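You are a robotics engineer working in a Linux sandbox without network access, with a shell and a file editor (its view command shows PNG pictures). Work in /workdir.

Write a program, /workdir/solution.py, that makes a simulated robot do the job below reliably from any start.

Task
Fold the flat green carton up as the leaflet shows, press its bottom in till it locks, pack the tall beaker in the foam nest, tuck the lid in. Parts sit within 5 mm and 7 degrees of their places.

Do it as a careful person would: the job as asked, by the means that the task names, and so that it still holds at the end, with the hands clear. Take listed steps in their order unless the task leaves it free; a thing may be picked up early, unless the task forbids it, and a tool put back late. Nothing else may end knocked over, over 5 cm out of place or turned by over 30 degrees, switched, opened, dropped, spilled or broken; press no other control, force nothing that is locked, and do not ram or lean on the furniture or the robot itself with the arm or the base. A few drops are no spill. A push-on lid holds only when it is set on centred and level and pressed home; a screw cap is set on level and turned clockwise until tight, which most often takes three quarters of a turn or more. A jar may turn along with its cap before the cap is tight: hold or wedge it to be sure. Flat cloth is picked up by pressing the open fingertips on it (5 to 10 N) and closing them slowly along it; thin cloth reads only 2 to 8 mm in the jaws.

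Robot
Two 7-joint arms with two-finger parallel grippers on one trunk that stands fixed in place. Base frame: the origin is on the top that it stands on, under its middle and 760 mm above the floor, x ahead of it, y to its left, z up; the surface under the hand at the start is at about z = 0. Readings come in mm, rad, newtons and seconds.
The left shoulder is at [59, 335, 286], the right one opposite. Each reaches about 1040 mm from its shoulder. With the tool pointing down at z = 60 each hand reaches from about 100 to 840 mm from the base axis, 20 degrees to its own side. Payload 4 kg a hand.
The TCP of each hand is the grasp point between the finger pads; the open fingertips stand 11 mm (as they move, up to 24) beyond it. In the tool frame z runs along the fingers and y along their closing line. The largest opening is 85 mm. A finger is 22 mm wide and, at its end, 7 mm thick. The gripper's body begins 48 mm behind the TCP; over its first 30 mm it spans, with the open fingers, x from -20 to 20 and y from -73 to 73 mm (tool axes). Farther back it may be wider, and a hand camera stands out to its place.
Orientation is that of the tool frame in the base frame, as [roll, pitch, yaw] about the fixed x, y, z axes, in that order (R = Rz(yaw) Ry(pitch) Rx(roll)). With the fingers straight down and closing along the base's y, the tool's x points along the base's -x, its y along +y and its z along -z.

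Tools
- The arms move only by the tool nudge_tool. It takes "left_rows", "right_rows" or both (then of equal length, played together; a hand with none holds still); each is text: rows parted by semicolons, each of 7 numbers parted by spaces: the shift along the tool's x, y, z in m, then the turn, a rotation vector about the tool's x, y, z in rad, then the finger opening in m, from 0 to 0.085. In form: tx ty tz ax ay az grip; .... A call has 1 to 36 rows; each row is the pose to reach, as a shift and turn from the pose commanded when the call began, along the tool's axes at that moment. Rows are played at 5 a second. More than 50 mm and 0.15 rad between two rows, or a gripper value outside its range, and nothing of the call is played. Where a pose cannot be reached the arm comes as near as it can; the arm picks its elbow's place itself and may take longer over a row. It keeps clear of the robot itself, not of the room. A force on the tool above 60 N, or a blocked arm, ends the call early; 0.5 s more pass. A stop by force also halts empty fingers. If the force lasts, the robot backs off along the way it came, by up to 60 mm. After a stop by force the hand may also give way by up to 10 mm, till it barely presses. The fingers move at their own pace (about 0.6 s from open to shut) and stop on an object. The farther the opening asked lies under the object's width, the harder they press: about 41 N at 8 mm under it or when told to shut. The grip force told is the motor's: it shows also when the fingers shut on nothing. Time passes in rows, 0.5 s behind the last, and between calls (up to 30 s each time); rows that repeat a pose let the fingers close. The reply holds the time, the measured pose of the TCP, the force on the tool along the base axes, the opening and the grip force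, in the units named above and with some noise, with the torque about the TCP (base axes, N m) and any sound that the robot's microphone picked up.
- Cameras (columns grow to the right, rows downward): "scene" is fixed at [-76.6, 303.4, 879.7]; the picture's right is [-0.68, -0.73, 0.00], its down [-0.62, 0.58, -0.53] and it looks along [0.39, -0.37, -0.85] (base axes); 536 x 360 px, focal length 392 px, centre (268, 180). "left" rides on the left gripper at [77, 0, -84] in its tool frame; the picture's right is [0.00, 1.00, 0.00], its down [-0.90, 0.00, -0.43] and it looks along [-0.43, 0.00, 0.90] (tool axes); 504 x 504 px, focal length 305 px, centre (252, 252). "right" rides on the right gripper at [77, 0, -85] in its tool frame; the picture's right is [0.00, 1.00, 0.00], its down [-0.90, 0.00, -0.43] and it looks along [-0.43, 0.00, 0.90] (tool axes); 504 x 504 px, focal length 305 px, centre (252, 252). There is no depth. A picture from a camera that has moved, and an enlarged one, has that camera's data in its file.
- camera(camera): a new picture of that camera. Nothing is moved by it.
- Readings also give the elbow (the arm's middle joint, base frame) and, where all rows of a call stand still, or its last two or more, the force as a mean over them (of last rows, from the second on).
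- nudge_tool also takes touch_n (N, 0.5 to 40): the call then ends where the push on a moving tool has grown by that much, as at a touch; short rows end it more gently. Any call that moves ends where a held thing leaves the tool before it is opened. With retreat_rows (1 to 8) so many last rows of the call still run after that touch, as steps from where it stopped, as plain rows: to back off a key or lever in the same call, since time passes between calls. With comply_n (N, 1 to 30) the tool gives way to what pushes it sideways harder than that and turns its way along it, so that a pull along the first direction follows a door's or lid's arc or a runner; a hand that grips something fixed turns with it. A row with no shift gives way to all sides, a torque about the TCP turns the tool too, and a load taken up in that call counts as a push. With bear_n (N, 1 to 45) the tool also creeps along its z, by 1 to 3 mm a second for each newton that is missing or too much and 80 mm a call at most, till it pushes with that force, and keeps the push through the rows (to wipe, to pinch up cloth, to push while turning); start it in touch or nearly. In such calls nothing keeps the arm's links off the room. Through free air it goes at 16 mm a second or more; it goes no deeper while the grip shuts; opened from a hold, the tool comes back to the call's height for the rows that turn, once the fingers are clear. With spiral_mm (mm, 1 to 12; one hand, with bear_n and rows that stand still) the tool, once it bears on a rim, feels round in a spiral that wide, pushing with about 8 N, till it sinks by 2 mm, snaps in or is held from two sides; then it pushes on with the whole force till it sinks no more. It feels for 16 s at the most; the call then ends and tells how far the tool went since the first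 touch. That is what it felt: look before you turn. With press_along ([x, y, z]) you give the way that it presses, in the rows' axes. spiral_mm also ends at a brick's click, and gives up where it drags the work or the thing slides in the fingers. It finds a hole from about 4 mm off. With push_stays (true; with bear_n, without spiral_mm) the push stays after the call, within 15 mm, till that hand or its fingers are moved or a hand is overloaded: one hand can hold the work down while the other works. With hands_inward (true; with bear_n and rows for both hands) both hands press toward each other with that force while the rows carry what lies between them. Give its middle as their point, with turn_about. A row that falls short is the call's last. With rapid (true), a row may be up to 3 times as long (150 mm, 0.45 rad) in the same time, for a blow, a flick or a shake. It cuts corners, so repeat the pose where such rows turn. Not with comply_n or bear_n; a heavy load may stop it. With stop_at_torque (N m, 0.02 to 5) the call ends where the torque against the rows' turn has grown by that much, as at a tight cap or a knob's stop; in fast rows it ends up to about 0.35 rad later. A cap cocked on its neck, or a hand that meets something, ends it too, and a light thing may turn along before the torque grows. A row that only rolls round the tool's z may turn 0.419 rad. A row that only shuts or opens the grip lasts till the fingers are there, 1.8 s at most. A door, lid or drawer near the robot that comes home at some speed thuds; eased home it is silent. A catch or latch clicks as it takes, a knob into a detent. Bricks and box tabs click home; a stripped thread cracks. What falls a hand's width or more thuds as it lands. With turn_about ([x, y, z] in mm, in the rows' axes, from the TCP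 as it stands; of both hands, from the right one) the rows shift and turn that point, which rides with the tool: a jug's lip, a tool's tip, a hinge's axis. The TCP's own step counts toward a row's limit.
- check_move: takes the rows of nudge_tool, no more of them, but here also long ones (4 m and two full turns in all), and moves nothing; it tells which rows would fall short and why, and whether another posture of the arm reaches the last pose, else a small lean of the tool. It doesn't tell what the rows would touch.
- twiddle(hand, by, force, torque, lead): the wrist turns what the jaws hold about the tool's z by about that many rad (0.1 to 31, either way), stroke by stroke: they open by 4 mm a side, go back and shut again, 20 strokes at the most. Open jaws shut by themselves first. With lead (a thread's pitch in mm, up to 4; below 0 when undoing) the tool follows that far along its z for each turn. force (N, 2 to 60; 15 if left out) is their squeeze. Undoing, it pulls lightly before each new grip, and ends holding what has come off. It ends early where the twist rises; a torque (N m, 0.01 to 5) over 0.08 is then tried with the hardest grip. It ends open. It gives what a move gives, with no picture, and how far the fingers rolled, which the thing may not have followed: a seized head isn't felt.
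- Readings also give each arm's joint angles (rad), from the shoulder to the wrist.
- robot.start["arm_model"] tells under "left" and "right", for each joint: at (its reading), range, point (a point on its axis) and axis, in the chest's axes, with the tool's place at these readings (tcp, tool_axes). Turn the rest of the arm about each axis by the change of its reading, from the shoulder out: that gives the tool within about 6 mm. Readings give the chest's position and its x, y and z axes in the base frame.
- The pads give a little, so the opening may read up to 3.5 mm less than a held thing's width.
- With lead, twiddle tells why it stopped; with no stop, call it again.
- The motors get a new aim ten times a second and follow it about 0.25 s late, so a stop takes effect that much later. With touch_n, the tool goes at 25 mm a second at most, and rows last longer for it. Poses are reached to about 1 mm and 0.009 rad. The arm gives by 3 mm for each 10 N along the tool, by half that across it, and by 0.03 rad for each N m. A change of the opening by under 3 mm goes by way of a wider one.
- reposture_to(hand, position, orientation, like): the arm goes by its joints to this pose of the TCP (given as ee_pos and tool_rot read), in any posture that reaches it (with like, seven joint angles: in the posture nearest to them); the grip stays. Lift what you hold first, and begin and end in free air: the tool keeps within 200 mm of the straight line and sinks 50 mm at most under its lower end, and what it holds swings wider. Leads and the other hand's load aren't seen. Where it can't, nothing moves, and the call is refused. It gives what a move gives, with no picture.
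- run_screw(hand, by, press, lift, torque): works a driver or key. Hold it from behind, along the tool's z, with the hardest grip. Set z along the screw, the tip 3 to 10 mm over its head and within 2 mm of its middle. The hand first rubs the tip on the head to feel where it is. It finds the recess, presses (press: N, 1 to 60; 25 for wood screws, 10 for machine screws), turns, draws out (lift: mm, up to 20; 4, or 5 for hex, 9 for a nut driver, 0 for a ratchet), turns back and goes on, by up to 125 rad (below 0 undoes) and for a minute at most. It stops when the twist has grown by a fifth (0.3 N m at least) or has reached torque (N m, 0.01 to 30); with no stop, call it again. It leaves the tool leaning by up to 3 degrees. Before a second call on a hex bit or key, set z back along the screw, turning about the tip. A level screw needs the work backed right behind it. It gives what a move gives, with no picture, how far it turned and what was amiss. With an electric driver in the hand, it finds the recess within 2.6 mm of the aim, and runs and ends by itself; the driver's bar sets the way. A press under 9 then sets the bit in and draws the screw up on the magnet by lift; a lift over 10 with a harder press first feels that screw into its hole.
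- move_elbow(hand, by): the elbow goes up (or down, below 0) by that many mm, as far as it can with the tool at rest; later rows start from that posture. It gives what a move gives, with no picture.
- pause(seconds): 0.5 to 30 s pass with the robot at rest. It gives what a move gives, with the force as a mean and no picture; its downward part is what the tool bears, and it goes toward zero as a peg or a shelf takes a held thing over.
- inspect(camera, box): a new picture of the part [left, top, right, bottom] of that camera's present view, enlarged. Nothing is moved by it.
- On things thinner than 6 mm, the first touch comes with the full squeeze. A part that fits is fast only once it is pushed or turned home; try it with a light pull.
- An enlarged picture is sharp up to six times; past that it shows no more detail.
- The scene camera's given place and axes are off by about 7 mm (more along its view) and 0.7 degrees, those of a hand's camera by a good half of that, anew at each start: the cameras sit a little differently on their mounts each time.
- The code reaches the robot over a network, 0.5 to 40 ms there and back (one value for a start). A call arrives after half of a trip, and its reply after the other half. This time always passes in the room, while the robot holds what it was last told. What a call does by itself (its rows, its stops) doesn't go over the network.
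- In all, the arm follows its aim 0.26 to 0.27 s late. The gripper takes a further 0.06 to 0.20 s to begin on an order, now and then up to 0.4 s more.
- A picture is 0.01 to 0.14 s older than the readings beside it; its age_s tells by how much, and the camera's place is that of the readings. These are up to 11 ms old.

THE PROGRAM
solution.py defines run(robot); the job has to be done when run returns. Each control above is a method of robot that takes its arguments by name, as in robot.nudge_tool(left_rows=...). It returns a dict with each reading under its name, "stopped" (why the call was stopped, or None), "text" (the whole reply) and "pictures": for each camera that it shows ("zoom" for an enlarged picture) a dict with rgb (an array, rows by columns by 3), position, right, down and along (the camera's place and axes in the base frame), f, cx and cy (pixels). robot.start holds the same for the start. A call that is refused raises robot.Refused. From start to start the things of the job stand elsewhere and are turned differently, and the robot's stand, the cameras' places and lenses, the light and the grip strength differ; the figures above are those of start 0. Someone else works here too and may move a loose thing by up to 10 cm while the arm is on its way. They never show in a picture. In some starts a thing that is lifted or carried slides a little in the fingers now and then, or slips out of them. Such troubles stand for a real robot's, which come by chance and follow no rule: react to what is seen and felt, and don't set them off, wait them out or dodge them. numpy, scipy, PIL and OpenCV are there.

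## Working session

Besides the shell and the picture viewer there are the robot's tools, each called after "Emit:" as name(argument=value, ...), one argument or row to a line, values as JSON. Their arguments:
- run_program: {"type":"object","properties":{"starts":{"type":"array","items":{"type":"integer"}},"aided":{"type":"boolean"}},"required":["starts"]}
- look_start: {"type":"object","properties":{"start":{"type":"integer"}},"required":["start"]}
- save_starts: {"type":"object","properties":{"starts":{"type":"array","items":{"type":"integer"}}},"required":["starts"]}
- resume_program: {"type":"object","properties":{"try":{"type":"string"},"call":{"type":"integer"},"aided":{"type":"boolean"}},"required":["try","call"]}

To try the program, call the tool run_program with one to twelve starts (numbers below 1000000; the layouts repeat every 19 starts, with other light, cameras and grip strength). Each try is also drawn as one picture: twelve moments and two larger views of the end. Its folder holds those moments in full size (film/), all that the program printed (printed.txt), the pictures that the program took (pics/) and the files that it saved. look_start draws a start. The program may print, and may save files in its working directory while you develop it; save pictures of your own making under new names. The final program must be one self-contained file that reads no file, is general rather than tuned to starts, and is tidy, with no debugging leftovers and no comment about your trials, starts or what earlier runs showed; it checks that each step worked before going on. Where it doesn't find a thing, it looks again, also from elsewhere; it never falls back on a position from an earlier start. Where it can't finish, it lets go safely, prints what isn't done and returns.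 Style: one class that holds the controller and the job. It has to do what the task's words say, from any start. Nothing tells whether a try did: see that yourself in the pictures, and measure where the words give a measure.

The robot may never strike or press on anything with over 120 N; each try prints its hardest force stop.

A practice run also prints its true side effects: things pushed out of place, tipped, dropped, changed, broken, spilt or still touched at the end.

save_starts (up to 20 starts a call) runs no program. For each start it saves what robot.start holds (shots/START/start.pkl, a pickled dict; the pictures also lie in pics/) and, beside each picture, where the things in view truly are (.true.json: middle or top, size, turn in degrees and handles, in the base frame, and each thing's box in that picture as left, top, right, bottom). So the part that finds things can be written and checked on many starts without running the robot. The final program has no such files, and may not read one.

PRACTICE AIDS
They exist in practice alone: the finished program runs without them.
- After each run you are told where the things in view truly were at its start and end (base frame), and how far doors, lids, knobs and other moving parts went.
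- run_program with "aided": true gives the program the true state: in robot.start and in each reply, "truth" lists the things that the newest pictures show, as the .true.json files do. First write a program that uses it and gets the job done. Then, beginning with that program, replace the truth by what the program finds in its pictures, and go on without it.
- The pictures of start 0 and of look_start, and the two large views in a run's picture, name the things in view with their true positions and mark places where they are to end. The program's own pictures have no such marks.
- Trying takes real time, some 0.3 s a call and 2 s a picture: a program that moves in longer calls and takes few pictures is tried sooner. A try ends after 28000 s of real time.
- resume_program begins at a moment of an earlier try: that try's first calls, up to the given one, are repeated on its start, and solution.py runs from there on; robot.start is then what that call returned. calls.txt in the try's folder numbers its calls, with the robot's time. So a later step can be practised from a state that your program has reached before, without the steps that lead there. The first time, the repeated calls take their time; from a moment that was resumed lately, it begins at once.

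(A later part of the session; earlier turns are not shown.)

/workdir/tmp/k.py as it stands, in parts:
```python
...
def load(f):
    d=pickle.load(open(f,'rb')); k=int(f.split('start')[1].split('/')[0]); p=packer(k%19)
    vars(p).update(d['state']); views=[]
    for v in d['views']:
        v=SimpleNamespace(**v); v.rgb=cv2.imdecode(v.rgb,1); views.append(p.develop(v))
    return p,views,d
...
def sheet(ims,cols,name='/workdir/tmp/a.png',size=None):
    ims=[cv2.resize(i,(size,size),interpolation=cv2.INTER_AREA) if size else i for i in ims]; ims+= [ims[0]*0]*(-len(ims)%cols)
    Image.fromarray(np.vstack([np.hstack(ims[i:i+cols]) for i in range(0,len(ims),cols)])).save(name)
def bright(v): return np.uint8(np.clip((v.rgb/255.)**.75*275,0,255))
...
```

```bash
cd /workdir && cat src/30_job.py
```

```text
    # ------------------------------------------------------------------ the flat carton

    def survey(self):
        """Looks over the table with both hands from four sides each."""
        targets, views = {'left': (360, 270, 0), 'right': (350, -80, 0)}, []
        outward = {'left': 1, 'right': -1}
        wound = {hand: -outward[hand] * np.sign(self.joints(hand)[6]) for hand in HANDS}
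        for yaw, ahead, aside, distance in ((115, 0, 0, 385), (70, 18, 0, 340), (25, 0, 0, 400), (-20, 0, 15, 350)):
            self.play({hand: [(shift(targets[hand]) @ spin([-aside * outward[hand], ahead, 0]) @ shift(Z * distance)
                               @ downward(heading(targets[hand] - self.shoulder(hand)) + yaw * wound[hand]), 85)]
                       for hand in HANDS})
            for hand in HANDS:
                self.raise_elbow(hand)
            self.reading = self.robot.pause(seconds=0.5)
            views += [self.look(hand) for hand in HANDS]
        for hand, own in zip(HANDS, (views[::2], views[1::2])):
            self.balance(own)
            self.calibrate([self.develop(view) for view in own])
        self.find_things([self.develop(view) for view in views])
        self.free = self.free_table(views)

    @staticmethod
    def leg_grip(pose, side, tilt):
        """The hand on the edges of the notched flap's inner leg, its fingertips just over the table."""
        spot = carried(pose, (-40.2, -119.5 + 0.2 * max(0, tilt), 0))
        return (shift(spot[:2], 1.4 + 11 * sin(abs(tilt))) @ spin(Z * heading(pose[:3, 0])) @ spin(X * tilt)
                @ aimed(-Z, side * X) @ shift(-24 * Z))

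    def plan_pick(self, ways):
        """The grip on the flat carton and which of these ways it should be slid before."""
        pose, options = self.carton.pose, []
        rim = carried(pose, [np.r_[a + (b - a) * part, 0] for a, b in zip(self.FOOTPRINT, np.roll(self.FOOTPRINT, 1, 0))
                             for part in (0, 1 / 3, 2 / 3)])
        for way in ways:
            length = np.linalg.norm(way)
            swept = self.room(self.free, rim + np.linspace(0, 1, 9)[:, None, None] * way)
            crowding = np.maximum(0, np.minimum(swept[0], 12) - swept).max(0).sum()
            for side, tilt in itertools.product((1, -1), (0, -8, 8, -15, 15, -22, 22)):
                cost = 30 * (length > 0) + 0.3 * length + 5 * crowding + 0.1 * tilt ** 2 + 15 * (side < 0)
                options.append((cost, shift(way) @ self.leg_grip(pose, side, tilt), (way, side, tilt)))
        return self.choose('left', options, 48)[1]

    def slide_carton(self, way):
        """Slides the flat carton with two fingertips pressed on it."""
        pose, options = self.carton.pose, []
        for spot, yaw, lean in itertools.product(((-45, 0), (-100, 0), (-100, 70), (0, 0)), range(0, 360, 45),
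                                                 (0, 12, 24)):
            middle = carried(pose, (*spot, 0)) * [1, 1, 0]
            tool = shift(middle) @ downward(yaw) @ spin(Y * lean) @ shift(-tip_reach(60) * Z)
            if self.in_reach('left', shift(way) @ tool):
                options.append((lean + 0.3 * np.hypot(spot[0] + 45, spot[1]), tool, None))
        tool, _ = self.choose('left', options, 60)
        self.travel('left', shift(Z * 25) @ tool, 60, height=200)
        if not self.feel('left', shift(-2 * Z) @ tool, limit=4, speed=3):
            raise Setback('the fingertips did not meet the carton')
        self.move('left', shift(way) @ self.aim['left'], speed=10, bear_n=5,
                  press_along=(-tool[2, :3]).tolist())
        self.settle()
        self.move('left', shift(Z * 120) @ self.aim['left'])
        self.carton.pose = shift(way) @ pose

    def inspect_flat(self):
        """Looks at the flat carton from above and measures where it lies."""
        middle = carried(self.carton.pose, (-45, 0, 0))
        options = [(abs(lean) + 0.1 * angle_between(downward(yaw)[:3, 0], self.aim['left'][:3, 0]),
                    self.viewpoint(middle, spin(Y * lean)[:3, :3] @ -Z, downward(yaw)[:3, 1], 380), None)
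                   for yaw in range(0, 360, 45) for lean in (0, 15, 30)]
        self.travel('left', self.choose('left', options, 85)[0], 85, height=200)
        self.see_carton([self.look('left')], 'lying')

    def pick_carton(self):
        self.travel('right', self.AIR @ shift(-30, 200, 110) @ spin(X * 45) @ aimed(-Y, Z), 70)
        ways = [np.array([x, y, 0.]) for x in range(-90, 240, 15) for y in range(-90, 91, 30)]
        for attempt in range(4):
            way, side, tilt = self.plan_pick(ways if attempt < 3 else [np.zeros(3)])
            if not way.any():
                break
            self.slide_carton(way)
            self.inspect_flat()
        self.travel('left', shift(Z * 70) @ self.leg_grip(self.carton.pose, side, tilt), 48, height=200)
        self.settle()
        self.see_carton([self.look('left')], 'lying')
        grip = self.leg_grip(self.carton.pose, side, tilt)
        self.arrive('left', shift(Z * 14) @ grip, speed=20)
        if self.feel('left', shift(Z * 0.5) @ grip, limit=5):
            raise Setback('the fingers met something over the table')
        self.move('left', 15, 15, 15)
        if not 21 < self.opening('left') < 29:
            raise Setback('the fingers did not get the flap')
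        held = inverse(self.carton.pose) @ self.aim['left']
        self.move('left', shift(Z * 60) @ self.aim['left'], speed=15)
        self.move('left', self.lifted('left', grip, 415), speed=35)
        goal = self.AIR @ shift(-60 * Y) @ spin(9 * X) @ shift(60 * Y) @ held
        self.raise_elbow('left')
        self.travel('left', placed((390, 110, 420), self.AIR @ held), lead=0.4)
        self.move('left', goal, turn=5)
        self.carton.pose = self.AIR.copy()
        self.carton.angles.update(tube=10, notched=9)

    # ------------------------------------------------------------------ the tube and its bottom

    def entry(self, across, depth, level, pitch, opening):
        """The right hand with the tip of its lower pad so deep in the tube's open end."""
        return (self.carton.pose @ shift(across, 60 - depth, level) @ spin(X * pitch)
                @ aimed(-Y, Z) @ shift(0, opening / 2, -tip_reach(opening)), opening)

    def open_tube(self):
        """The right hand pries the tube open with a finger, slides it into the corner, which squares it, and grips."""
        self.travel('right', *self.entry(-30, -85, 90, 16, 70), height=480)
        self.settle()
        views = [self.look('right')]
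        self.move('right', self.entry(-30, -70, 25, 16, 70), speed=25)
        self.settle()
        self.see_carton(views + [self.look('right')], 'held')
        self.move('right', self.entry(-30, -35, 20, 35, 36), speed=20)
        self.arrive('right', self.entry(-30, -10, 3, 35, 36)[0], speed=10)
        self.move('right', self.entry(-30, 0, -5, 35, 36), self.entry(-30, 26, -21, 35, 36), speed=5)
        self.move('right', *(self.entry(-30, 32 * cos(pitch), -2.5 - 32 * sin(pitch), pitch, 8 + 40 * sin(pitch))
                             for pitch in (28, 21, 14, 7, 0)), speed=5, turn=3.6)
        self.move('right', self.entry(-30, 60, -2.5, 0, 6), self.entry(30, 60, -2.5, 0, 6), speed=7)
        self.move('right', self.entry(38, 60, -2, 0, 5), speed=3)
        self.feel('right', self.entry(45.5, 60, -2, 0, 5), limit=3, speed=1.5)
        self.move('right', 0, 0, 0)
        self.note('shut')
        self.move('left', 44, 44)
        self.move('left', shift(0, 55, 35) @ self.aim['left'], speed=20)
        self.carton.angles.update(tube=87, notched=8)

    def poke(self, across, out, level):
        """The left hand's shut fingers pointing at the bottom, their tip so far out of it."""
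        return self.carton.pose @ shift(across, -60 - out - 23.5, level) @ aimed(Y, X)

    def check_bottom(self):
        """Measures the held carton from its bottom end and turns it back if it has moved in the grip."""
        self.move('left', (self.poke(0, 115, -70), 0), speed=30)
        self.settle()
        self.see_carton([self.look('left')], 'held')
        if np.linalg.norm(turn_of(inverse(self.AIR) @ self.carton.pose)) > 5:
            self.move('right', self.AIR @ inverse(self.carton.pose) @ self.aim['right'], speed=10, turn=3)
            self.carton.pose = self.AIR.copy()
            self.move('left', self.poke(0, 115, -70), speed=20)
            self.settle()
            self.see_carton([self.look('left')], 'held')

    def fold_notched(self):
        """Pushes the notched flap into the tube in line with the right hand's grip, then creases it from its middle."""
        arc = [self.poke(36 * np.clip((135 - angle) / 30, 0, 1), radius * cos(angle), 11 - radius * sin(angle))
               for angle in range(0, 136, 15) for radius in [38 if angle < 110 else 32]]
        self.move('left', self.poke(36, 115, 22), self.poke(36, 46, 22), speed=30)
        self.move('left', *arc[:6])
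        self.move('left', *arc[6:8], speed=4)
        self.move('left', *arc[8:], arc[-1], arc[-1], speed=10)
        self.note('notched')
        self.move('left', self.poke(0, 0, -40), self.poke(0, 80, -40), speed=20)

    def fold_hook(self, side):
        arc = [self.poke(side * (59 - 32 * sin(angle) - 14 * np.clip(angle / 60 - 1, 0, 1)), 32 * cos(angle), -76)
               for angle in range(0, 166, 15)]
        self.move('left', self.poke(side * 72, 78, -76), self.poke(side * 72, 32, -76), speed=25)
        self.move('left', *arc, arc[-1], arc[-1], speed=8)
        self.note('hook')
        self.move('left', arc[-3], arc[-5], self.poke(0, 0, -76), self.poke(0, 78, -76), speed=20)

    def press_tongue(self, depth):
        """Folds the tongue over the hooked flaps and presses the bottom in until the tab slips under the notch."""
        arc = [self.poke(12, 48 * cos(angle), 48 * sin(angle) - 108) for angle in range(0, 91, 10)]
        self.move('left', self.poke(12, 85, -118), self.poke(12, 48, -118), speed=25)
        self.move('left', *arc[:4], speed=4)
        self.note('t30')
        self.move('left', *arc[4:], speed=8)
        self.feel('left', self.poke(12, -depth, -60), limit=12, speed=3)
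        self.note('tongue')
        self.move('left', self.poke(12, 40, -60), speed=15)

    def fold_bottom(self):
        self.travel('left', self.poke(0, 130, 0), 0)
        self.check_bottom()
        self.fold_notched()
        self.check_bottom()
        for side in (1, -1):
            self.fold_hook(side)
        self.check_bottom()
        for depth in (18, 21, 24):
            self.press_tongue(depth)
            self.check_bottom()
            if self.carton.angles['tongue'] > 80:
                return
        raise Setback('the bottom did not lock')

    def box_spots(self, spots):
        """A cost for each spot on the table as a place for the box."""
        outline = np.array([(x, y, 0) for x in np.linspace(-56, 56, 15) for y in np.linspace(-51, 51, 15)])
        room = self.room(self.free, spots[:, None] + outline).min(1)
        costs = 0.05 * abs(spots - [385, 210, 0]).sum(1) - np.minimum(room, 40) - 4 * np.minimum(room, 10)
        for thing in (self.nest, self.beaker):
            costs += 0.5 * np.maximum(0, 180 - np.linalg.norm((spots - thing[:3, 3])[:, :2], axis=1))
        return costs

    def stand_box(self):
        """Sets the box down on bare table, its front to the left."""
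        held = inverse(self.carton.pose) @ self.aim['right']
        spots = np.array([(x, y, 0) for x in range(340, 431, 15) for y in range(40, 290, 5)], float)
        boxes = [shift(spot + [0, 49, 60.5]) @ aimed(Y, Z) for spot in spots]
        options = [(cost, shift(Z * 15) @ box @ held, box) for cost, box in zip(self.box_spots(spots), boxes)]
        above, box = self.choose('right', options, 0, wanted=0.1)
        self.travel('left', shift(Y * (box[1, 3] - 250)) @ self.PARK['left'], 85, height=400)
        self.travel('right', placed((350, min(20, box[1, 3] - 170), 390), above), lead=0.35)
        self.move('right', *(self.lifted('right', shift(-back * Y) @ above, 200 + back, 708) for back in (120, 80, 40, 0)),
                  speed=30)
        self.arrive('right', above, speed=20)
        self.feel('right', shift(-20 * Z) @ above, limit=2, speed=3)
        self.note('down')
        self.move('right', 16, 16)
        free = shift(14 * X) @ self.aim['right']
        lean = spin(unit(np.cross(Z, self.shoulder('right') - free[:3, 3])) * 14)
        self.move('right', free, 50, placed(free[:3, 3] + 30 * Z, lean @ free), placed(free[:3, 3] + 95 * Z, lean @ free),
                  placed(free[:3, 3] + 170 * Z, lean @ lean @ free), speed=15, turn=5)
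        self.travel('right', self.PARK['right'], 85, height=380)
        self.carton.pose = box
        self.carton.angles.update(tube=90)

    # ------------------------------------------------------------------ packing

    def box(self, across, front, up, turn=None):
        """A pose over the standing box, from the middle of its rim. The fingers point down and close front to back."""
        return self.carton.pose @ shift(across, 60.5 + up, front - 49) @ (aimed(-Y, -Z) if turn is None else turn)

    def inspect_box(self):
        """Looks into the standing box from its front."""
        pose = self.carton.pose
        self.travel('left', self.viewpoint(self.box(0, 0, 0)[:3, 3], pose[:3, :3] @ [0, -1, -0.5],
                                           downward(heading(pose[:3, 2]))[:3, 1], 300), 85)
        self.settle()
        view = self.look('left')
        self.see_carton([view], 'standing')
        return view

    def overlook(self, turn):
        """Looks straight down into the box past what the left hand holds, with the tool turned this way."""
        self.travel('left', placed((*self.box(0, 0, 0)[:2, 3], 430), turn) @ shift(-self.MOUNT[:3, 3]), height=340)
        self.settle()
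        return self.look('left')

    def flare_flaps(self):
        """Bends both dust flaps outward at once by opening the hand between them."""
        turn = aimed(-Y, -X)
        self.travel('left', self.box(0, 10, 120, turn), 40)
        self.move('left', self.box(0, 10, -8, turn), speed=25)
        self.move('left', 55, 65, 75, 85, 85)
        self.reading = self.robot.pause(seconds=3)
        self.note('flare')
        self.move('left', 40, 40, self.box(0, 10, 130, turn), speed=25)

    def nest_grip(self, side, roll, lean):
        return self.nest @ shift(0, side * 37.2, 8) @ spin(Y * lean) @ aimed(-Z, -Y * side * roll) @ shift(-23 * Z)

    def pack_nest(self):
        self.inspect_box()
        self.flare_flaps()
        options = [(abs(way[2]) * 2, self.nest_grip(*way), way)
                   for way in itertools.product((1, -1), (1,), (0, -10, 10, -20, 20, -30, 30))]
        grip, way = self.choose('left', options, 42, ignore=('nest',))
        self.travel('left', shift(Z * 110) @ grip, 42)
        self.settle()
        self.see_nest([self.look('left')])
        grip = self.nest_grip(*way)
        self.arrive('left', shift(Z * 30) @ grip, speed=25)
        if self.feel('left', grip, limit=5):
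            raise Setback('a finger landed on the nest')
        self.move('left', 8, 8, 8)
        if not 11 < self.opening('left') < 20:
            raise Setback('the fingers did not get the nest')
        held = inverse(self.aim['left']) @ self.nest @ spin(Z * (90 - 90 * way[0]))
        self.move('left', shift(Z * 40) @ self.aim['left'], speed=15)

        def over(front, up, tilt):
            return self.box(0, front, up, spin(X * tilt) @ aimed(Y, Z)) @ inverse(held)

        view = self.overlook(over(0, 0, 0))
        self.see_carton([view], 'standing')
        self.nest = self.aim['left'] @ held
        self.see_nest([view], held=True)
        held = inverse(self.aim['left']) @ self.nest
        self.move('left', over(25, 160, 2), over(10, 75, 2), speed=20)
        self.arrive('left', over(10, 45, 2), speed=10)
        self.move('left', over(10, 32, 2), over(-3.5, 31, 2), speed=5)
        self.note('nest')
        stopped = self.feel('left', over(-3.5, 16, 2), over(-2, -8, 0), limit=4)
        self.note('nest %s' % stopped)
        self.move('left', 40, 40, 40)
        self.move('left', shift(Z * 120) @ self.aim['left'], speed=25)
        self.nest = self.box(0, 0, -92.5, aimed(Y, Z))
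        self.see_nest([self.inspect_box()], packed=True)

    def beaker_grip(self, yaw):
        return shift(self.beaker[:2, 3], self.beaker[2, 3] + 43) @ downward(yaw)

    def tipped_grip(self, slant, roll):
        """Across the tipped beaker, the tool so many degrees from its axis."""
        axis = self.beaker[:3, 2]
        across = unit(np.cross(axis, Z + 1e-3 * X))
        return (shift(carried(self.beaker, 10 * Z)) @ spin(across * slant) @ aimed(-axis, across * roll)
                @ shift(-10 * Z))

    def stand_beaker(self):
        """Takes a beaker that is tipped, or too far off for the left hand, and stands it on a free spot."""
        hand = HANDS[int(self.beaker[1, 3] < -20)]
        self.travel(HANDS[hand == 'left'], self.PARK[HANDS[hand == 'left']], 85)
        options = [(abs(slant - 45) + 15 * (roll < 0), self.tipped_grip(slant, roll), (slant, roll))
                   for slant in (30, 40, 50, 60) for roll in (1, -1)]
        grip, way = self.choose(hand, options, 85, ignore=('beaker',))
        self.travel(hand, grip @ shift(-110 * Z), 85)
        self.settle()
        self.see_beaker([self.look(hand)])
        grip = self.tipped_grip(*way)
        self.arrive(hand, grip @ shift(-55 * Z), speed=20)
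        if self.feel(hand, grip, limit=5):
            raise Setback('a finger met something beside the beaker')
        self.move(hand, 48, 48, 48)
        if not 53 < self.opening(hand) < 60:
            raise Setback('the fingers did not get the beaker')
        self.note('tipped beaker')
        held = inverse(self.beaker) @ self.aim[hand]
        self.move(hand, shift(Z * 20) @ self.aim[hand] @ shift(-20 * Z), speed=10)
        spots = self.TABLE[30:76:3, 30:140:3].reshape(-1, 3)
        room = np.minimum(self.room(self.free, spots), np.linalg.norm((spots - self.box(0, 0, 0)[:3, 3])[:, :2], axis=1) - 130)
        costs = -2 * np.minimum(room, 50) + 0.05 * np.linalg.norm(spots - [300, 0, 0], axis=1)
        options = [(costs[k], shift(spots[k] + 54 * Z) @ spin(Z * yaw) @ held, None)
                   for k in np.argsort(costs)[:40] for yaw in range(0, 360, 30)
                   if self.in_reach('left', shift(spots[k] + 100 * Z) @ downward(0))]
        place, _ = self.choose(hand, options, 85, ignore=('beaker',))
        self.travel(hand, shift(Z * 25) @ place, height=260)
        self.settle()
        self.feel(hand, shift(-16 * Z) @ place, limit=3, speed=3)
        self.beaker = self.aim[hand] @ inverse(held)
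        self.note('stood beaker')
        self.move(hand, 85, 85, 85)
        self.move(hand, self.aim[hand] @ shift(-75 * Z), speed=20)
        self.settle()
        self.see_beaker([self.look(hand)])
        if hand == 'right':
            self.travel(hand, self.PARK[hand])

    def pack_beaker(self):
        if self.beaker[2, 2] < cos(8) or not self.in_reach('left', shift(Z * 150) @ self.beaker_grip(0)):
            self.stand_beaker()
        options = [(0.05 * angle_between(downward(yaw)[:3, 0], Y), self.beaker_grip(yaw), yaw) for yaw in range(0, 360, 30)]
        grip, yaw = self.choose('left', options, 80, ignore=('beaker',))
        self.travel('left', shift(Z * 110) @ grip, 80)
        self.settle()
        self.see_beaker([self.look('left')])
        grip = self.beaker_grip(yaw)
        self.arrive('left', shift(Z * 25) @ grip, speed=25)
        if self.feel('left', grip, limit=4):
            raise Setback('a finger landed on the beaker')
        self.move('left', 48, 48, 48)
        if not 53 < self.opening('left') < 60:
            raise Setback('the fingers did not get the beaker')
        held = inverse(self.aim['left']) @ self.beaker
        self.move('left', shift(Z * 30) @ self.aim['left'], speed=15)
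        turn = downward(heading(self.carton.pose[:3, 2]) - 45)
        view = self.overlook(turn)
        self.see_carton([view], 'standing')
        self.beaker = self.aim['left'] @ held
        self.see_beaker([view], held=True)
        foot = carried(inverse(self.aim['left']) @ self.beaker, -46 * Z)

        def over(height, front=0):
            return placed((*self.box(0, front, 0)[:2, 3], height), turn) @ shift(-foot)

        self.move('left', over(255, 25), over(170, 14), over(75, 14), speed=20)
        self.arrive('left', over(62), speed=10)
        stopped = self.feel('left', over(21), limit=5)
        self.note('beaker %s' % stopped)
        self.move('left', 66, 66, 66)
        self.move('left', shift(Z * 140) @ self.aim['left'], speed=20)
        self.beaker = shift(self.box(0, 0, 0)[:2, 3], 61)
        self.see_beaker([self.inspect_box()], packed=True)

    # ------------------------------------------------------------------ the lid

    def at_crease(self, lid, tool, out, opening, aside=0):
        """Fingertips so far from the tuck's crease; lid and tool rise by these angles from the box's front."""
        def towards(angle):
            return Z * cos(angle) + Y * sin(angle)

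        spot = towards(lid) * 98 + towards(tool) * (out + tip_reach(opening)) + towards(tool + 90) * aside
        return self.box(0, -49, 0, shift(spot) @ aimed(-towards(tool), towards(tool + 90))), opening

    def bend_tuck(self):
        """Pinches the tuck and swings the lid back under it, which bends it far enough to be squeezed."""
        lid = 90 - self.carton.angles['lid']
        tool = lid - self.carton.angles['tuck']
        self.travel('left', *self.at_crease(lid, tool, 45, 36), height=260)
        self.move('left', self.at_crease(lid, tool, 11, 36), speed=10)
        self.move('left', 0, 0, 0)
        self.note('pinch')
        self.move('left', *(self.at_crease(lid + (150 - lid) * part, tool + (0 - tool) * part, 11, 0)
                            for part in np.linspace(0, 1, 12)), speed=15)
        self.reading = self.robot.pause(seconds=6)
        self.note('bent')
        self.move('left', self.at_crease(140, 15, 11, 0), self.at_crease(128, 32, 11, 0), speed=10)
        self.move('left', self.at_crease(128, 32, 11, 30), self.at_crease(128, 32, 70, 30), speed=15)

    def squeeze_tuck(self):
        """Brings the lid upright and rolls the bent tuck flat against it, so that it stays folded beyond square."""
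        def claw(lid, down, opening, middle=8.5):
            return self.at_crease(lid, lid, -down, opening, -middle)

        lid = 90 - self.carton.angles['lid']
        self.travel('left', *claw(lid, -35, 42))
        self.move('left', claw(lid, 10, 42), speed=12)
        self.move('left', 30, *(claw(angle, 10, 30) for angle in np.linspace(lid, 89.5, 5)), speed=10)
        self.note('upright')
        for step in ((10, 23), (10, 16), (21, 16), (24, 11, 5), (26, 5, 2), (26, 0, 1), (26, 0, 1)):
            self.play({'left': [claw(89.5, *step)] * 3}, speed=3)
            self.note('%s/%.1f' % (step, self.opening('left')))
        self.move('left', claw(90, 26, 20, 6), claw(94, 24, 50, 14), claw(100, 18, 50, 14), claw(100, -40, 50, 14), speed=12)
        self.note('out')

    def crease_tuck(self):
        self.bend_tuck()
        self.inspect_box()
        for side in (1, -1):
            self.fold_dust_flap(side)
        self.inspect_box()
        self.squeeze_tuck()

    def fold_dust_flap(self, side):
        turn = aimed(-Y, -X)
        arc = [self.box(side * (60 - 30 * sin(angle) - 14 * np.clip(angle / 40 - 1.5, 0, 1)), 15,
                        30 * cos(angle) + 23.5, turn) for angle in (0, 20, 40, 60, 80, 95, 108, 108)]
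        self.move('left', (self.box(side * 82, 15, 100, turn), 0), self.box(side * 82, 15, 54, turn), speed=25)
        self.move('left', *arc, speed=12)
        self.move('left', self.box(side * 15, 15, 100, turn), speed=25)

    def close_lid(self):
        self.inspect_box()
        lid = 90 - self.carton.angles['lid']

        def push(angle):
            return self.box(0, 75 * cos(angle) - 49 - 7 - 14 * sin(angle) ** 2, 75 * sin(angle) + 24.5)

        behind = push(lid + 12)
        self.travel('left', shift(Z * 70) @ behind, 0, height=290)
        self.move('left', *(push(angle) for angle in np.arange(lid + 12, 15, -10)), speed=15)
        self.note('lid')
        stopped = self.feel('left', push(10), push(-1), limit=6, speed=3)
        self.note('shut %s' % stopped)
        self.move('left', shift(Z * 80) @ self.aim['left'], speed=20)
        self.inspect_box()
```

```bash
cd /workdir && cat src/40_run.py mk.sh dev/harness.py tmp/k.py tmp/ed.py tmp/lg.sh tmp/seek.py; cat tmp/mock.py
```

```text
    STEPS = ('survey', 'pick_carton', 'open_tube', 'fold_bottom', 'stand_box', 'pack_nest', 'pack_beaker',
             'crease_tuck', 'close_lid')

    def note(self, tag):
        pass
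#!/bin/bash
# usage: mk.sh dev "truth kinds" [until] [resume pkl] | mk.sh final
cd /workdir
if [ "$1" = final ]; then cat src/[0-9]*.py > solution.py; exit; fi
{ cat src/[0-8]*.py dev/harness.py dev/variant.py; echo "TRUTH='$2'.split(); UNTIL='$3'; RESUME='$4'"; } > solution.py
python3 -m py_compile solution.py && rm -rf __pycache__


import pickle, sys, time, traceback, copy
np.set_printoptions(precision=1, suppress=True, linewidth=200)
NAMES = {'side wall': 'tube', 'front wall': 'tube', 'other side wall': 'tube', 'notched bottom flap': 'notched',
         'first hooked bottom flap': 'hook1', 'second hooked bottom flap': 'hook2', 'bottom tongue flap': 'tongue',
         'first dust flap': 'dust1', 'second dust flap': 'dust2', 'lid': 'lid', 'tuck flap': 'tuck'}
def short(name):
    name = name[20:]
    for key, own in (('wall', 'tube'), ('notched', 'notched'), ('first hook', 'hook1'), ('second hook', 'hook2'), ('tongue', 'tongue'),
                     ('first dust', 'dust1'), ('second dust', 'dust2'), ('lid', 'lid'), ('tuck', 'tuck')):
        if key in name: return own
LOG = None
def log(*a):
    LOG.write(' '.join(str(x) for x in a) + '\n'); LOG.flush()

class Counted:
    def __init__(s, robot, calls=0):
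        s.robot, s.start, s.calls, s.Refused = robot, robot.start, calls, robot.Refused
        s.truth = robot.start.get('truth'); s.seen = {}
    def __getattr__(s, name):
        def call(**kw):
            s.calls += 1
            r = getattr(s.robot, name)(**kw)
            if 'truth' in r: s.truth = r['truth']
            if name not in ('camera', 'inspect'):
                extra = [l[:190] for l in r['text'].split('\n') if not l.startswith(('left_', 'right_', 't:', 'chest')) and 'joints allow' not in l and name != 'move_elbow' and 'as much as was asked' not in l]
                if extra or name == 'reposture_to': log('      call', s.calls, name, extra)
            return r
        return call

class Dev(Packer):
    TRUTH = set()
    def thing(s, name):
        return next((t for t in s.robot.truth or [] if t['name'] == name), None)
    def true_angles(s):
        return {short(t['name']): t['now'] for t in s.robot.truth or [] if t['name'].startswith('green beaker carton ')}
    def true_carton(s):
        b, f, n = (s.thing('green beaker carton' + k) for k in ('', ' front wall', ' notched bottom flap'))
        if b and b['tilt'] <= 1 and b['centre'][2] < 3:
            return shift(b['centre'][:2], 0) @ spin(Z * b['yaw']) @ shift(97.3, 0, 8)
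        if b and b['tilt'] >= 86 and b['centre'][2] < 66:
            a = s.true_angles().get('tube', 90)
            return shift(b['centre']) @ spin(Z * b['yaw']) @ spin(X * 90) @ shift(98 * cos(a), 0, 98.3 * sin(a))
        if f and n:
            v = unit(f['axis']); return shift(f['centre']) @ aimed(np.cross(n['axis'], v), v)
    def note(s, tag):
        if not s.robot.truth: return
        b = s.thing('green beaker carton'); f = s.thing('green beaker carton front wall')
        log('   ', tag, 'c%d t%.0f' % (s.robot.calls, s.reading['t']), ' '.join('%s=%.0f' % kv for kv in sorted(s.true_angles().items()) if abs(kv[1]) > 2),
            b and (b['centre'], b['yaw'], b['tilt']), 'F', s.force('left'), s.force('right'), 'op', s.opening('left'), s.opening('right'),
            *[(k[5:], t['centre'], t['tilt']) for k in ('foam nest', 'tall beaker') for t in [s.thing(k)] if t and k[5:] in tag])
    def record(s, kind, views, *args, **kw):
        if not hasattr(s, 'count'): s.count = 0
        slim = [{k: (cv2.imencode('.png', x)[1] if k == 'rgb' else x) for k, x in vars(v).items() if k not in ('green', 'blue', 'light', 'clear', 'contrast', 'evidence')} for v in views]
        state = {k: copy.deepcopy(getattr(s, k)) for k in ('carton', 'nest', 'beaker', 'correction', 'table_colour', 'aim', 'grip')}
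        pickle.dump(dict(kind=kind, views=slim, args=args, kw=kw, state=state, truth=s.truths if kind == 'things' else s.robot.truth, step=s.step, pose=s.true_carton(), angles=s.true_angles()),
                    open('see_%03d_%s.pkl' % (s.robot.calls, kind), 'wb'))
    def look(s, hand):
        view = Packer.look(s, hand)
        s.truths = getattr(s, 'truths', []) + list(s.robot.truth or [])
        return view
    def find_things(s, views):
        s.record('things', views)
        if 'things' not in s.TRUTH: return s.compare('things', Packer.find_things, views)
        s.robot.truth = s.truths[::-1]
        s.carton = SimpleNamespace(pose=s.true_carton(), angles=dict(tube=4, notched=0, hook1=0, hook2=0, tongue=0, dust1=0, dust2=0, lid=0, tuck=0))
        s.nest = s.true_nest(); s.beaker = s.true_beaker()
    def true_nest(s):
        t = s.thing('foam nest'); return t and shift(t['centre']) @ spin(Z * t['yaw'])
    def true_beaker(s):
        t = s.thing('tall beaker'); return t and shift(t['centre']) @ spin(Y * t['tilt'])
    def compare(s, kind, method, views, *a, **kw):
        t = time.process_time()
        try: return method(s, views, *a, **kw)
        finally:
            if kind == 'things': s.robot.truth = s.truths[::-1]
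            out = []
            if kind in ('things', 'carton') and s.carton is not None and s.true_carton() is not None:
                d = inverse(s.true_carton()) @ s.carton.pose
                out += ['carton', d[:3, 3], turn_of(d), ' '.join('%s=%.0f(%.0f)' % (k, s.carton.angles[k], v) for k, v in sorted(s.true_angles().items()) if abs(v - s.carton.angles[k]) > 5)]
            if kind in ('things', 'nest') and s.nest is not None and s.true_nest() is not None:
                out += ['nest', (s.nest - s.true_nest())[:3, 3], round((heading(s.nest[:3, 0]) - heading(s.true_nest()[:3, 0]) + 90) % 180 - 90, 1)]
            if kind in ('things', 'beaker') and s.beaker is not None and s.true_beaker() is not None:
                out += ['beaker', (s.beaker - s.true_beaker())[:3, 3], round(angle_between(s.beaker[:3, 2], Z)), s.thing('tall beaker')['tilt']]
            log('    see c%d' % s.robot.calls, kind, a, kw or '', 'err', *out, '%.1fs' % (time.process_time() - t))
    def see_carton(s, views, *a, **kw):
        s.record('carton', views, *a, **kw)
        if 'carton' not in s.TRUTH: return s.compare('carton', Packer.see_carton, views, *a, **kw)
        pose = s.true_carton()
        if pose is None: s.note('see: NO TRUTH'); return
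        d = inverse(s.carton.pose) @ pose
        s.carton.pose = pose; s.carton.angles.update(s.true_angles()); s.note('see %s %s %s' % (a[0], d[:3, 3].round(), turn_of(d).round()))
    def see_nest(s, views, *a, **kw):
        s.record('nest', views, *a, **kw)
        if 'nest' not in s.TRUTH: return s.compare('nest', Packer.see_nest, views, *a, **kw)
        pose = s.true_nest()
        if pose is None: s.note('nest: NO TRUTH'); return
        if pose[:3, 0] @ s.nest[:3, 0] < 0: pose = pose @ spin(Z * 180)
        s.note('see nest %s' % (pose - s.nest)[:3, 3].round()); s.nest = pose
    def see_beaker(s, views, *a, **kw):
        s.record('beaker', views, *a, **kw)
        if 'beaker' not in s.TRUTH: return s.compare('beaker', Packer.see_beaker, views, *a, **kw)
        pose = s.true_beaker()
        if pose is None: s.note('beaker: NO TRUTH'); return
        s.note('see beaker %s' % (pose - s.beaker)[:3, 3].round()); s.beaker = pose
    def play(s, steps, **kw):
        why = Packer.play(s, steps, **kw)
        if why and 'short' in why: log('      SHORT', [(h, s.joints(h).round(2).tolist(), s.measured(h)[:3, 3]) for h in steps])
        return why
    def plan_pick(s, ways):
        out = Packer.plan_pick(s, ways); log('    plan', out); return out
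    def checkpoint(s, name):
        s.step = name
        pickle.dump({k: v for k, v in vars(s).items() if k not in ('robot', 'truths') and not callable(v)} | dict(calls=s.robot.calls, truth=s.robot.truth), open('ckpt_%s.pkl' % name, 'wb'))
        log(name, 'call', s.robot.calls, 't', s.reading['t'])

def run(robot):
    global LOG
    LOG = open('log.txt', 'w')
    Dev.TRUTH = set(TRUTH)
    if RESUME:
        state = pickle.load(open('/workdir/runs/' + RESUME, 'rb'))
        p = Dev.__new__(Dev); p.robot = Counted(robot, state.pop('calls')); p.robot.truth = state.pop('truth'); vars(p).update(state)
        if 't' in robot.start and 'left_ee_pos' in robot.start: p.reading = robot.start
        steps = p.STEPS[p.STEPS.index(p.step):]
    else:
        p = Dev(Counted(robot)); steps = p.STEPS
    variant(p)
    for name in steps:
        p.checkpoint(name)
        if name == UNTIL: break
        try: getattr(p, name)()
        except Exception as e:
            log(traceback.format_exc() if not isinstance(e, Setback) else 'SETBACK %s' % e); p.note('fail nest beaker'); print(name, repr(e)[:200]); break
    p.note('end nest beaker')
import pickle, glob, json, sys, time
exec(''.join(open(f).read() for f in sorted(glob.glob('/workdir/src/[0-8]*.py'))))
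from PIL import Image
np.set_printoptions(precision=1, suppress=True, linewidth=200)
def truths(k):
    allt={}
    for f in glob.glob(f'/workdir/shots/{k}/pics/*.true.json'):
        t=json.load(open(f)); t=t if isinstance(t,list) else t.get('things',t)
        for x in t: allt[x['name']]=x
    return allt
def packer(k):
    r=SimpleNamespace(start=pickle.load(open(f'/workdir/shots/{k}/start.pkl','rb'))); return Packer(r)
def load(f):
    d=pickle.load(open(f,'rb')); k=int(f.split('start')[1].split('/')[0]); p=packer(k%19)
    vars(p).update(d['state']); views=[]
    for v in d['views']:
        v=SimpleNamespace(**v); v.rgb=cv2.imdecode(v.rgb,1); views.append(p.develop(v))
    return p,views,d
def thing(d,name): return next((t for t in (d['truth'] or [])[::-1] if t['name']==name),None)
def sheet(ims,cols,name='/workdir/tmp/a.png',size=None):
    ims=[cv2.resize(i,(size,size),interpolation=cv2.INTER_AREA) if size else i for i in ims]; ims+= [ims[0]*0]*(-len(ims)%cols)
    Image.fromarray(np.vstack([np.hstack(ims[i:i+cols]) for i in range(0,len(ims),cols)])).save(name)
def bright(v): return np.uint8(np.clip((v.rgb/255.)**.75*275,0,255))
def overlay(p,v,faces,zoom=1,col=(255,0,255)):
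    im=cv2.resize(bright(v),None,fx=zoom,fy=zoom,interpolation=cv2.INTER_CUBIC); label,_=p.render(v,faces)
    for k,(pose,shape,_) in enumerate(faces):
        near=cv2.dilate(np.uint8(label==k),np.ones((3,3)))
        for q in project(v,carried(pose,shape)):
            if (q>0).all() and (q<503).all() and near[int(q[1]+.5),int(q[0]+.5)]: cv2.circle(im,tuple(np.int32((q+.5)*zoom-.5)),1,col,-1)
    return im
def sub(name, *pairs):
    f='/workdir/src/'+name; s=open(f).read()
    for a,b in zip(pairs[::2],pairs[1::2]):
        assert a in s, (name,a[:60])
        s=s.replace(a,b)
    open(f,'w').write(s)
def method(name, title, text):
    import re
    f='/workdir/src/'+name; s=open(f).read()
    m=re.search(r'(    @staticmethod\n)?    def %s\(.*?(?=\n    def |\n    @|\n    # ---|\Z)'%title, s, re.S); assert m, title
    open(f,'w').write(s[:m.start()]+text.strip('\n')+'\n'+s[m.end():])
#!/bin/bash
# lg.sh run from to width [exclude regex]: compact log
sed -n "/^${2:-survey}/,/^${3:-zzz}/p" /workdir/runs/$1/log.txt | grep -v "joints allow" | sed -E 's/ +/ /g; s/\[ /[/g; s/\.0([],) ])/\1/g; s/\. / /g; s/\.\]/]/g; s/notched=/n=/; s/hook/h/g; s/tongue=/tg=/; s/dust/d/g; s/the commanded pose.*//; s/stopped in row/row/; s/ op [0-9. ]+/ /; s/ t[0-9]+ / /; s/, /,/g; s/\[-?0(\.[0-9])? -?0(\.[0-9])? -?0(\.[0-9])? ?\]/0/g; s/ (h1|h2|n|tg)=90//g; s/ tube=(89|90)//' | sed -E "s/ F 0 0 ?/ /" | grep -Ev "${5:-zzzz}" | cut -c1-${4:-170}
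exec(open('/workdir/tmp/k.py').read())
FLAT=dict(tube=4,notched=0,hook1=0,hook2=0,tongue=0,dust1=0,dust2=0,lid=0,tuck=0)
T=lambda pose,a={}: SimpleNamespace(pose=pose,angles=a)
def one(f):
    p,vs,d=load(f); out=[f[5:16]]; t0=time.time()
    c=p.seek('carton',vs,[T(spin(Z*y)@shift(65,-25,8),FLAT) for y in range(0,360,15)],4,140,(5,5,.2,.1,.1,2.5)); t=thing(d,'green beaker carton')
    e=inverse(shift(t['centre'][:2],0)@spin(Z*t['yaw'])@shift(97.3,0,8))@c.pose; out+=['C',e[:3,3],turn_of(e)[2].round(1),round(c.support,2)]
    n=p.seek('nest',vs,[T(shift(30*Z)@spin(Z*y)) for y in range(0,180,15)],54,90,(3,3,2,2,2,3)); t=thing(d,'foam nest')
    out+=['N',n.pose[:3,3]-t['centre'],round((heading(n.pose[:3,0])-t['yaw']+90)%180-90,1),round(angle_between(n.pose[:3,2],Z)-t['tilt'],1),round(n.support,2)]
    st=[T(shift(52*Z))]+[T(shift(h*Z)@spin(Z*y)@spin(Y*tl)) for y in range(0,360,30) for tl,h in ((45,50),(90,30))]
    b=p.seek('beaker',vs,st,45,55,(3,3,2,4,4,4)); t=thing(d,'tall beaker')
    if t: out+=['B',b.pose[:3,3]-t['centre'],round(angle_between(b.pose[:3,2],Z)),t['tilt'],round(heading(b.pose[:3,2])),round(b.support,2)]
    return ' '.join(map(str,out))+' %.0fs'%(time.time()-t0)
for f in sorted(glob.glob(sys.argv[1])): print(one(f))
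# kinematic dry run of the job on the saved layouts
exec(open('/workdir/tmp/k.py').read())
import traceback
class Mock:
    class Refused(Exception): pass
    def __init__(s,k):
        s.start=pickle.load(open(f'/workdir/shots/{k}/start.pkl','rb')); s.k=Packer(SimpleNamespace(start=s.start))
        s.q={h:s.k.joints(h) for h in HANDS}; s.pose=dict(s.k.aim); s.g={h:85. for h in HANDS}; s.t=0; s.msgs=[]; s.step=''; s.n=0; s.dy=max(0,truths(k).get('foam nest',{'centre':[0,0]})['centre'][1]+60); s.op=dict(s.g)
    def reply(s,stopped=None):
        r=dict(t=s.t,stopped=stopped,text=''); s.n+=1
        for h in HANDS:
            r.update({h+'_ee_pos':s.pose[h][:3,3].tolist(),h+'_tool_rot':Rotation.from_matrix(s.pose[h][:3,:3]).as_euler('xyz').tolist(),h+'_wrist_force':[0,0,0],h+'_opening':s.op[h],h+'_finger_force':0,h+'_joint angles':s.q[h].tolist()})
        return r
    def say(s,m):
        m=s.step+':'+m
        if not any(x[:len(s.step)+8]==m[:len(s.step)+8] for x in s.msgs): s.msgs.append(m)
    def nudge_tool(s,**kw):
        for h in HANDS:
            if h+'_rows' not in kw: continue
            R=np.array([[float(x) for x in r.split()] for r in kw[h+'_rows'].split(';')]); assert len(R)<=36
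            P=[s.pose[h]@shift(r[:3]*1000)@spin(np.degrees(r[3:6])) for r in R]
            for a,b in zip([s.pose[h]]+P,P):
                assert np.linalg.norm((a-b)[:3,3])<50 and np.linalg.norm(turn_of(inverse(a)@b))<8.59
                s.q[h],m=s.k.follow(h,s.q[h],[b])
                if m<0.0: s.say(f'{h[0]}limit {m:.2f} {b[:3,3].round()} q{np.argmax(abs(s.q[h])/[3.05,2.2,3.05,2.53,3.05,2.04,3.05])+1}')
                pts=s.k.chain(h,s.q[h])[1]
                if pts[:,1].max()>520+s.dy: s.say(f'{h[0]}window {pts[:,1].max():.0f}')
            s.pose[h]=P[-1]; g=R[-1,6]*1000; assert 0<=R[:,6].min() and R[:,6].max()<=.085
            if abs(g-s.g[h])>.1: s.op[h]={(48,15):26,(42,8):16,(80,48):56,(85,48):56 if s.step=='pack_beaker' else 48}.get((round(s.g[h]),round(g)),g)
            s.g[h]=g
        s.t+=len(R)*.2+.5
        return s.reply('force' if kw.get('touch_n')==4 and s.step=='pick_carton' else None)
    def pause(s,seconds): s.t+=seconds; return s.reply()
    def move_elbow(s,hand,by):
        for _ in range(40): s.q[hand]=s.q[hand]+s.k.joint_step(hand,s.q[hand],s.pose[hand],rise=.4)[0]
        s.t+=2; return s.reply()
    def reposture_to(s,hand,position,orientation,like):
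        s.say(f'{hand[0]}REPOSTURE {np.round(position)}'); s.pose[hand]=shift(position); s.pose[hand][:3,:3]=Rotation.from_euler('xyz',orientation).as_matrix(); s.q[hand]=np.array(like); s.t+=14; return s.reply()
class Dry(Packer):
    def look(s,h): s.looks+=1; return SimpleNamespace(hand=h)
    def balance(s,v): pass
    def calibrate(s,v): pass
    def develop(s,v): return v
    def free_table(s,v):
        T=s.TABLE; yb=s.T.get('beaker board',{'centre':[0,s.nest[1,3]-20]})['centre'][1]
        f=(T[...,0]<555)&(T[...,1]>yb+65)&(T[...,1]<yb+430)|inside(s.FOOTPRINT*1.04,carried(inverse(s.carton.pose),T)[...,:2])
        return cv2.distanceTransform(np.uint8(f),cv2.DIST_L2,5)*5
    def find_things(s,v):
        T=s.T; t=T.get('green beaker carton',dict(centre=[210,190,0],yaw=0))
        s.carton=SimpleNamespace(pose=shift(t['centre'])@spin(Z*t['yaw'])@shift(96.8,0,8),angles=dict(tube=4,notched=0,hook1=0,hook2=0,tongue=0,dust1=0,dust2=0,lid=0,tuck=0))
        n=T.get('foam nest',dict(centre=[200,-50,32],yaw=10)); s.nest=shift(n['centre'])@spin(Z*n['yaw'])
        b=T.get('tall beaker',dict(centre=[350,-50,54],tilt=0)); s.beaker=shift(b['centre'])@spin(Y*b['tilt'])
        if b['tilt']>20 and False: s.beaker=shift(340,-100,54)
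    def see_carton(s,v,mode,**k):
        if s.robot.step=='fold_bottom': s.carton.angles.update(tongue=95)
        if s.robot.step=='crease_tuck' or s.robot.step=='close_lid': s.carton.angles.update(lid=-28,tuck=70)
    def see_nest(s,*a,**k): pass
    def see_beaker(s,*a,**k): pass
    def plan_pick(s,w):
        o=Packer.plan_pick(s,w); s.robot.msgs.append('%d,%d,%d,%d'%(*o[0][:2],o[1],o[2])); return o
if __name__=='__main__':
  for k in (map(int,sys.argv[1:]) if sys.argv[1:] else range(19)):
    r=Mock(k); p=Dry(r); p.T=truths(k); p.looks=0
    try:
        for name in p.STEPS: r.step=name; getattr(p,name)()
    except Setback as e: r.msgs.append(r.step+' SETBACK '+str(e))
    print(k,round(r.t),r.n,p.looks,' | '.join(r.msgs))
```

```bash
cd /workdir && ls runs | tail -30; for r in 032_start0 035_start0 036_start0 036_start1 036_start14 039_start0; do echo $r: $(ls runs/$r | grep see_ | sed 's/see_//; s/.pkl//' | tr '\n' ' '); done; ls runs | grep -E '^03[2-9]' | tr '\n' ' '
```

```text
020_start0
021_start0
022_start0
023_start0
024_start0
025_start0
026_start0
027_start0
028_start0
029_start0
030_start18
030_start3
030_start4
031_start0
031_start4
031_start5
032_start0
032_start4
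032_start5
033_start0
034_start0
035_start1
035_start14
035_start5
036_start1
036_start14
036_start5
037_start0
038_start0
039_start0
032_start0: 019_things 024_carton 040_carton 056_carton 062_carton 071_carton 079_carton 096_carton 102_nest 111_carton 111_nest 122_carton 122_nest 125_beaker 134_beaker 134_carton 145_beaker 145_carton 154_carton 167_carton 176_carton 183_carton
035_start0:
036_start0:
036_start1: 016_things 028_carton 031_carton 047_carton 064_carton 072_carton 081_carton 085_carton 093_carton 111_carton 119_nest 128_carton 128_nest 140_carton 140_nest 143_beaker 152_beaker 152_carton 163_beaker 163_carton
036_start14: 016_things 023_carton 039_carton 055_carton 063_carton 072_carton 080_carton 098_carton 107_nest 117_carton 117_nest 128_carton 128_nest 131_beaker 140_beaker 140_carton 150_beaker 150_carton 160_carton 174_carton 183_carton 190_carton
039_start0: 155_carton 164_carton 177_carton 184_carton
032_start0 032_start4 032_start5 033_start0 034_start0 035_start1 035_start14 035_start5 036_start1 036_start14 036_start5 037_start0 038_start0 039_start0 ls: cannot access 'runs/035_start0': No such file or directory
ls: cannot access 'runs/036_start0': No such file or directory
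```

```bash
cd /workdir && cat > tmp/ls.py <<'E'
exec(open('/workdir/tmp/k.py').read())
for f in sorted(glob.glob(sys.argv[1])):
    d=pickle.load(open(f,'rb')); print(f[5:].replace('see_','')[:-4],d['step'],d['args'],d['kw'] or '',len(d['views']),'' if d['pose'] is not None else 'nopose')
E
python3 tmp/ls.py 'runs/036_start0/see_*.pkl'
```

```text
(no output)
```

```bash
cd /workdir && python3 tmp/ls.py 'runs/036_start14/see_*.pkl' | cut -c12- ; cat > tmp/all.py <<'E'
exec(open('/workdir/tmp/k.py').read())
ims=[]
for f in sorted(glob.glob(sys.argv[1])):
    if 'things' in f: continue
    p,vs,d=load(f)
    if d['kind']!='carton' and any(glob.glob(f[:-len(d['kind'])-4]+'carton.pkl')): continue
    for v in vs:
        im=bright(v).copy(); cv2.putText(im,f.split('see_')[1][:-4],(5,30),0,1,(255,255,0),2); ims.append(im)
sheet(ims,5,size=330)
E
python3 tmp/all.py 'runs/036_start14/see_*.pkl'
```

```text
/016_things survey ()  8 
/023_carton pick_carton ('lying',)  1 
/039_carton open_tube ('held',)  2 
/055_carton fold_bottom ('held',)  1 
/063_carton fold_bottom ('held',)  1 
/072_carton fold_bottom ('held',)  1 
/080_carton fold_bottom ('held',)  1 
/098_carton pack_nest ('standing',)  1 
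/107_nest pack_nest ()  1 
/117_carton pack_nest ('standing',)  1 
/117_nest pack_nest () {'held': True} 1 
/128_carton pack_nest ('standing',)  1 
/128_nest pack_nest () {'packed': True} 1 
/131_beaker pack_beaker ()  1 
/140_beaker pack_beaker () {'held': True} 1 
/140_carton pack_beaker ('standing',)  1 
/150_beaker pack_beaker () {'packed': True} 1 
/150_carton pack_beaker ('standing',)  1 
/160_carton crease_tuck ('standing',)  1 
/174_carton close_lid ('standing',)  1 
/183_carton close_lid ('standing',)  1 
/190_carton close_lid ('standing',)  1 
```

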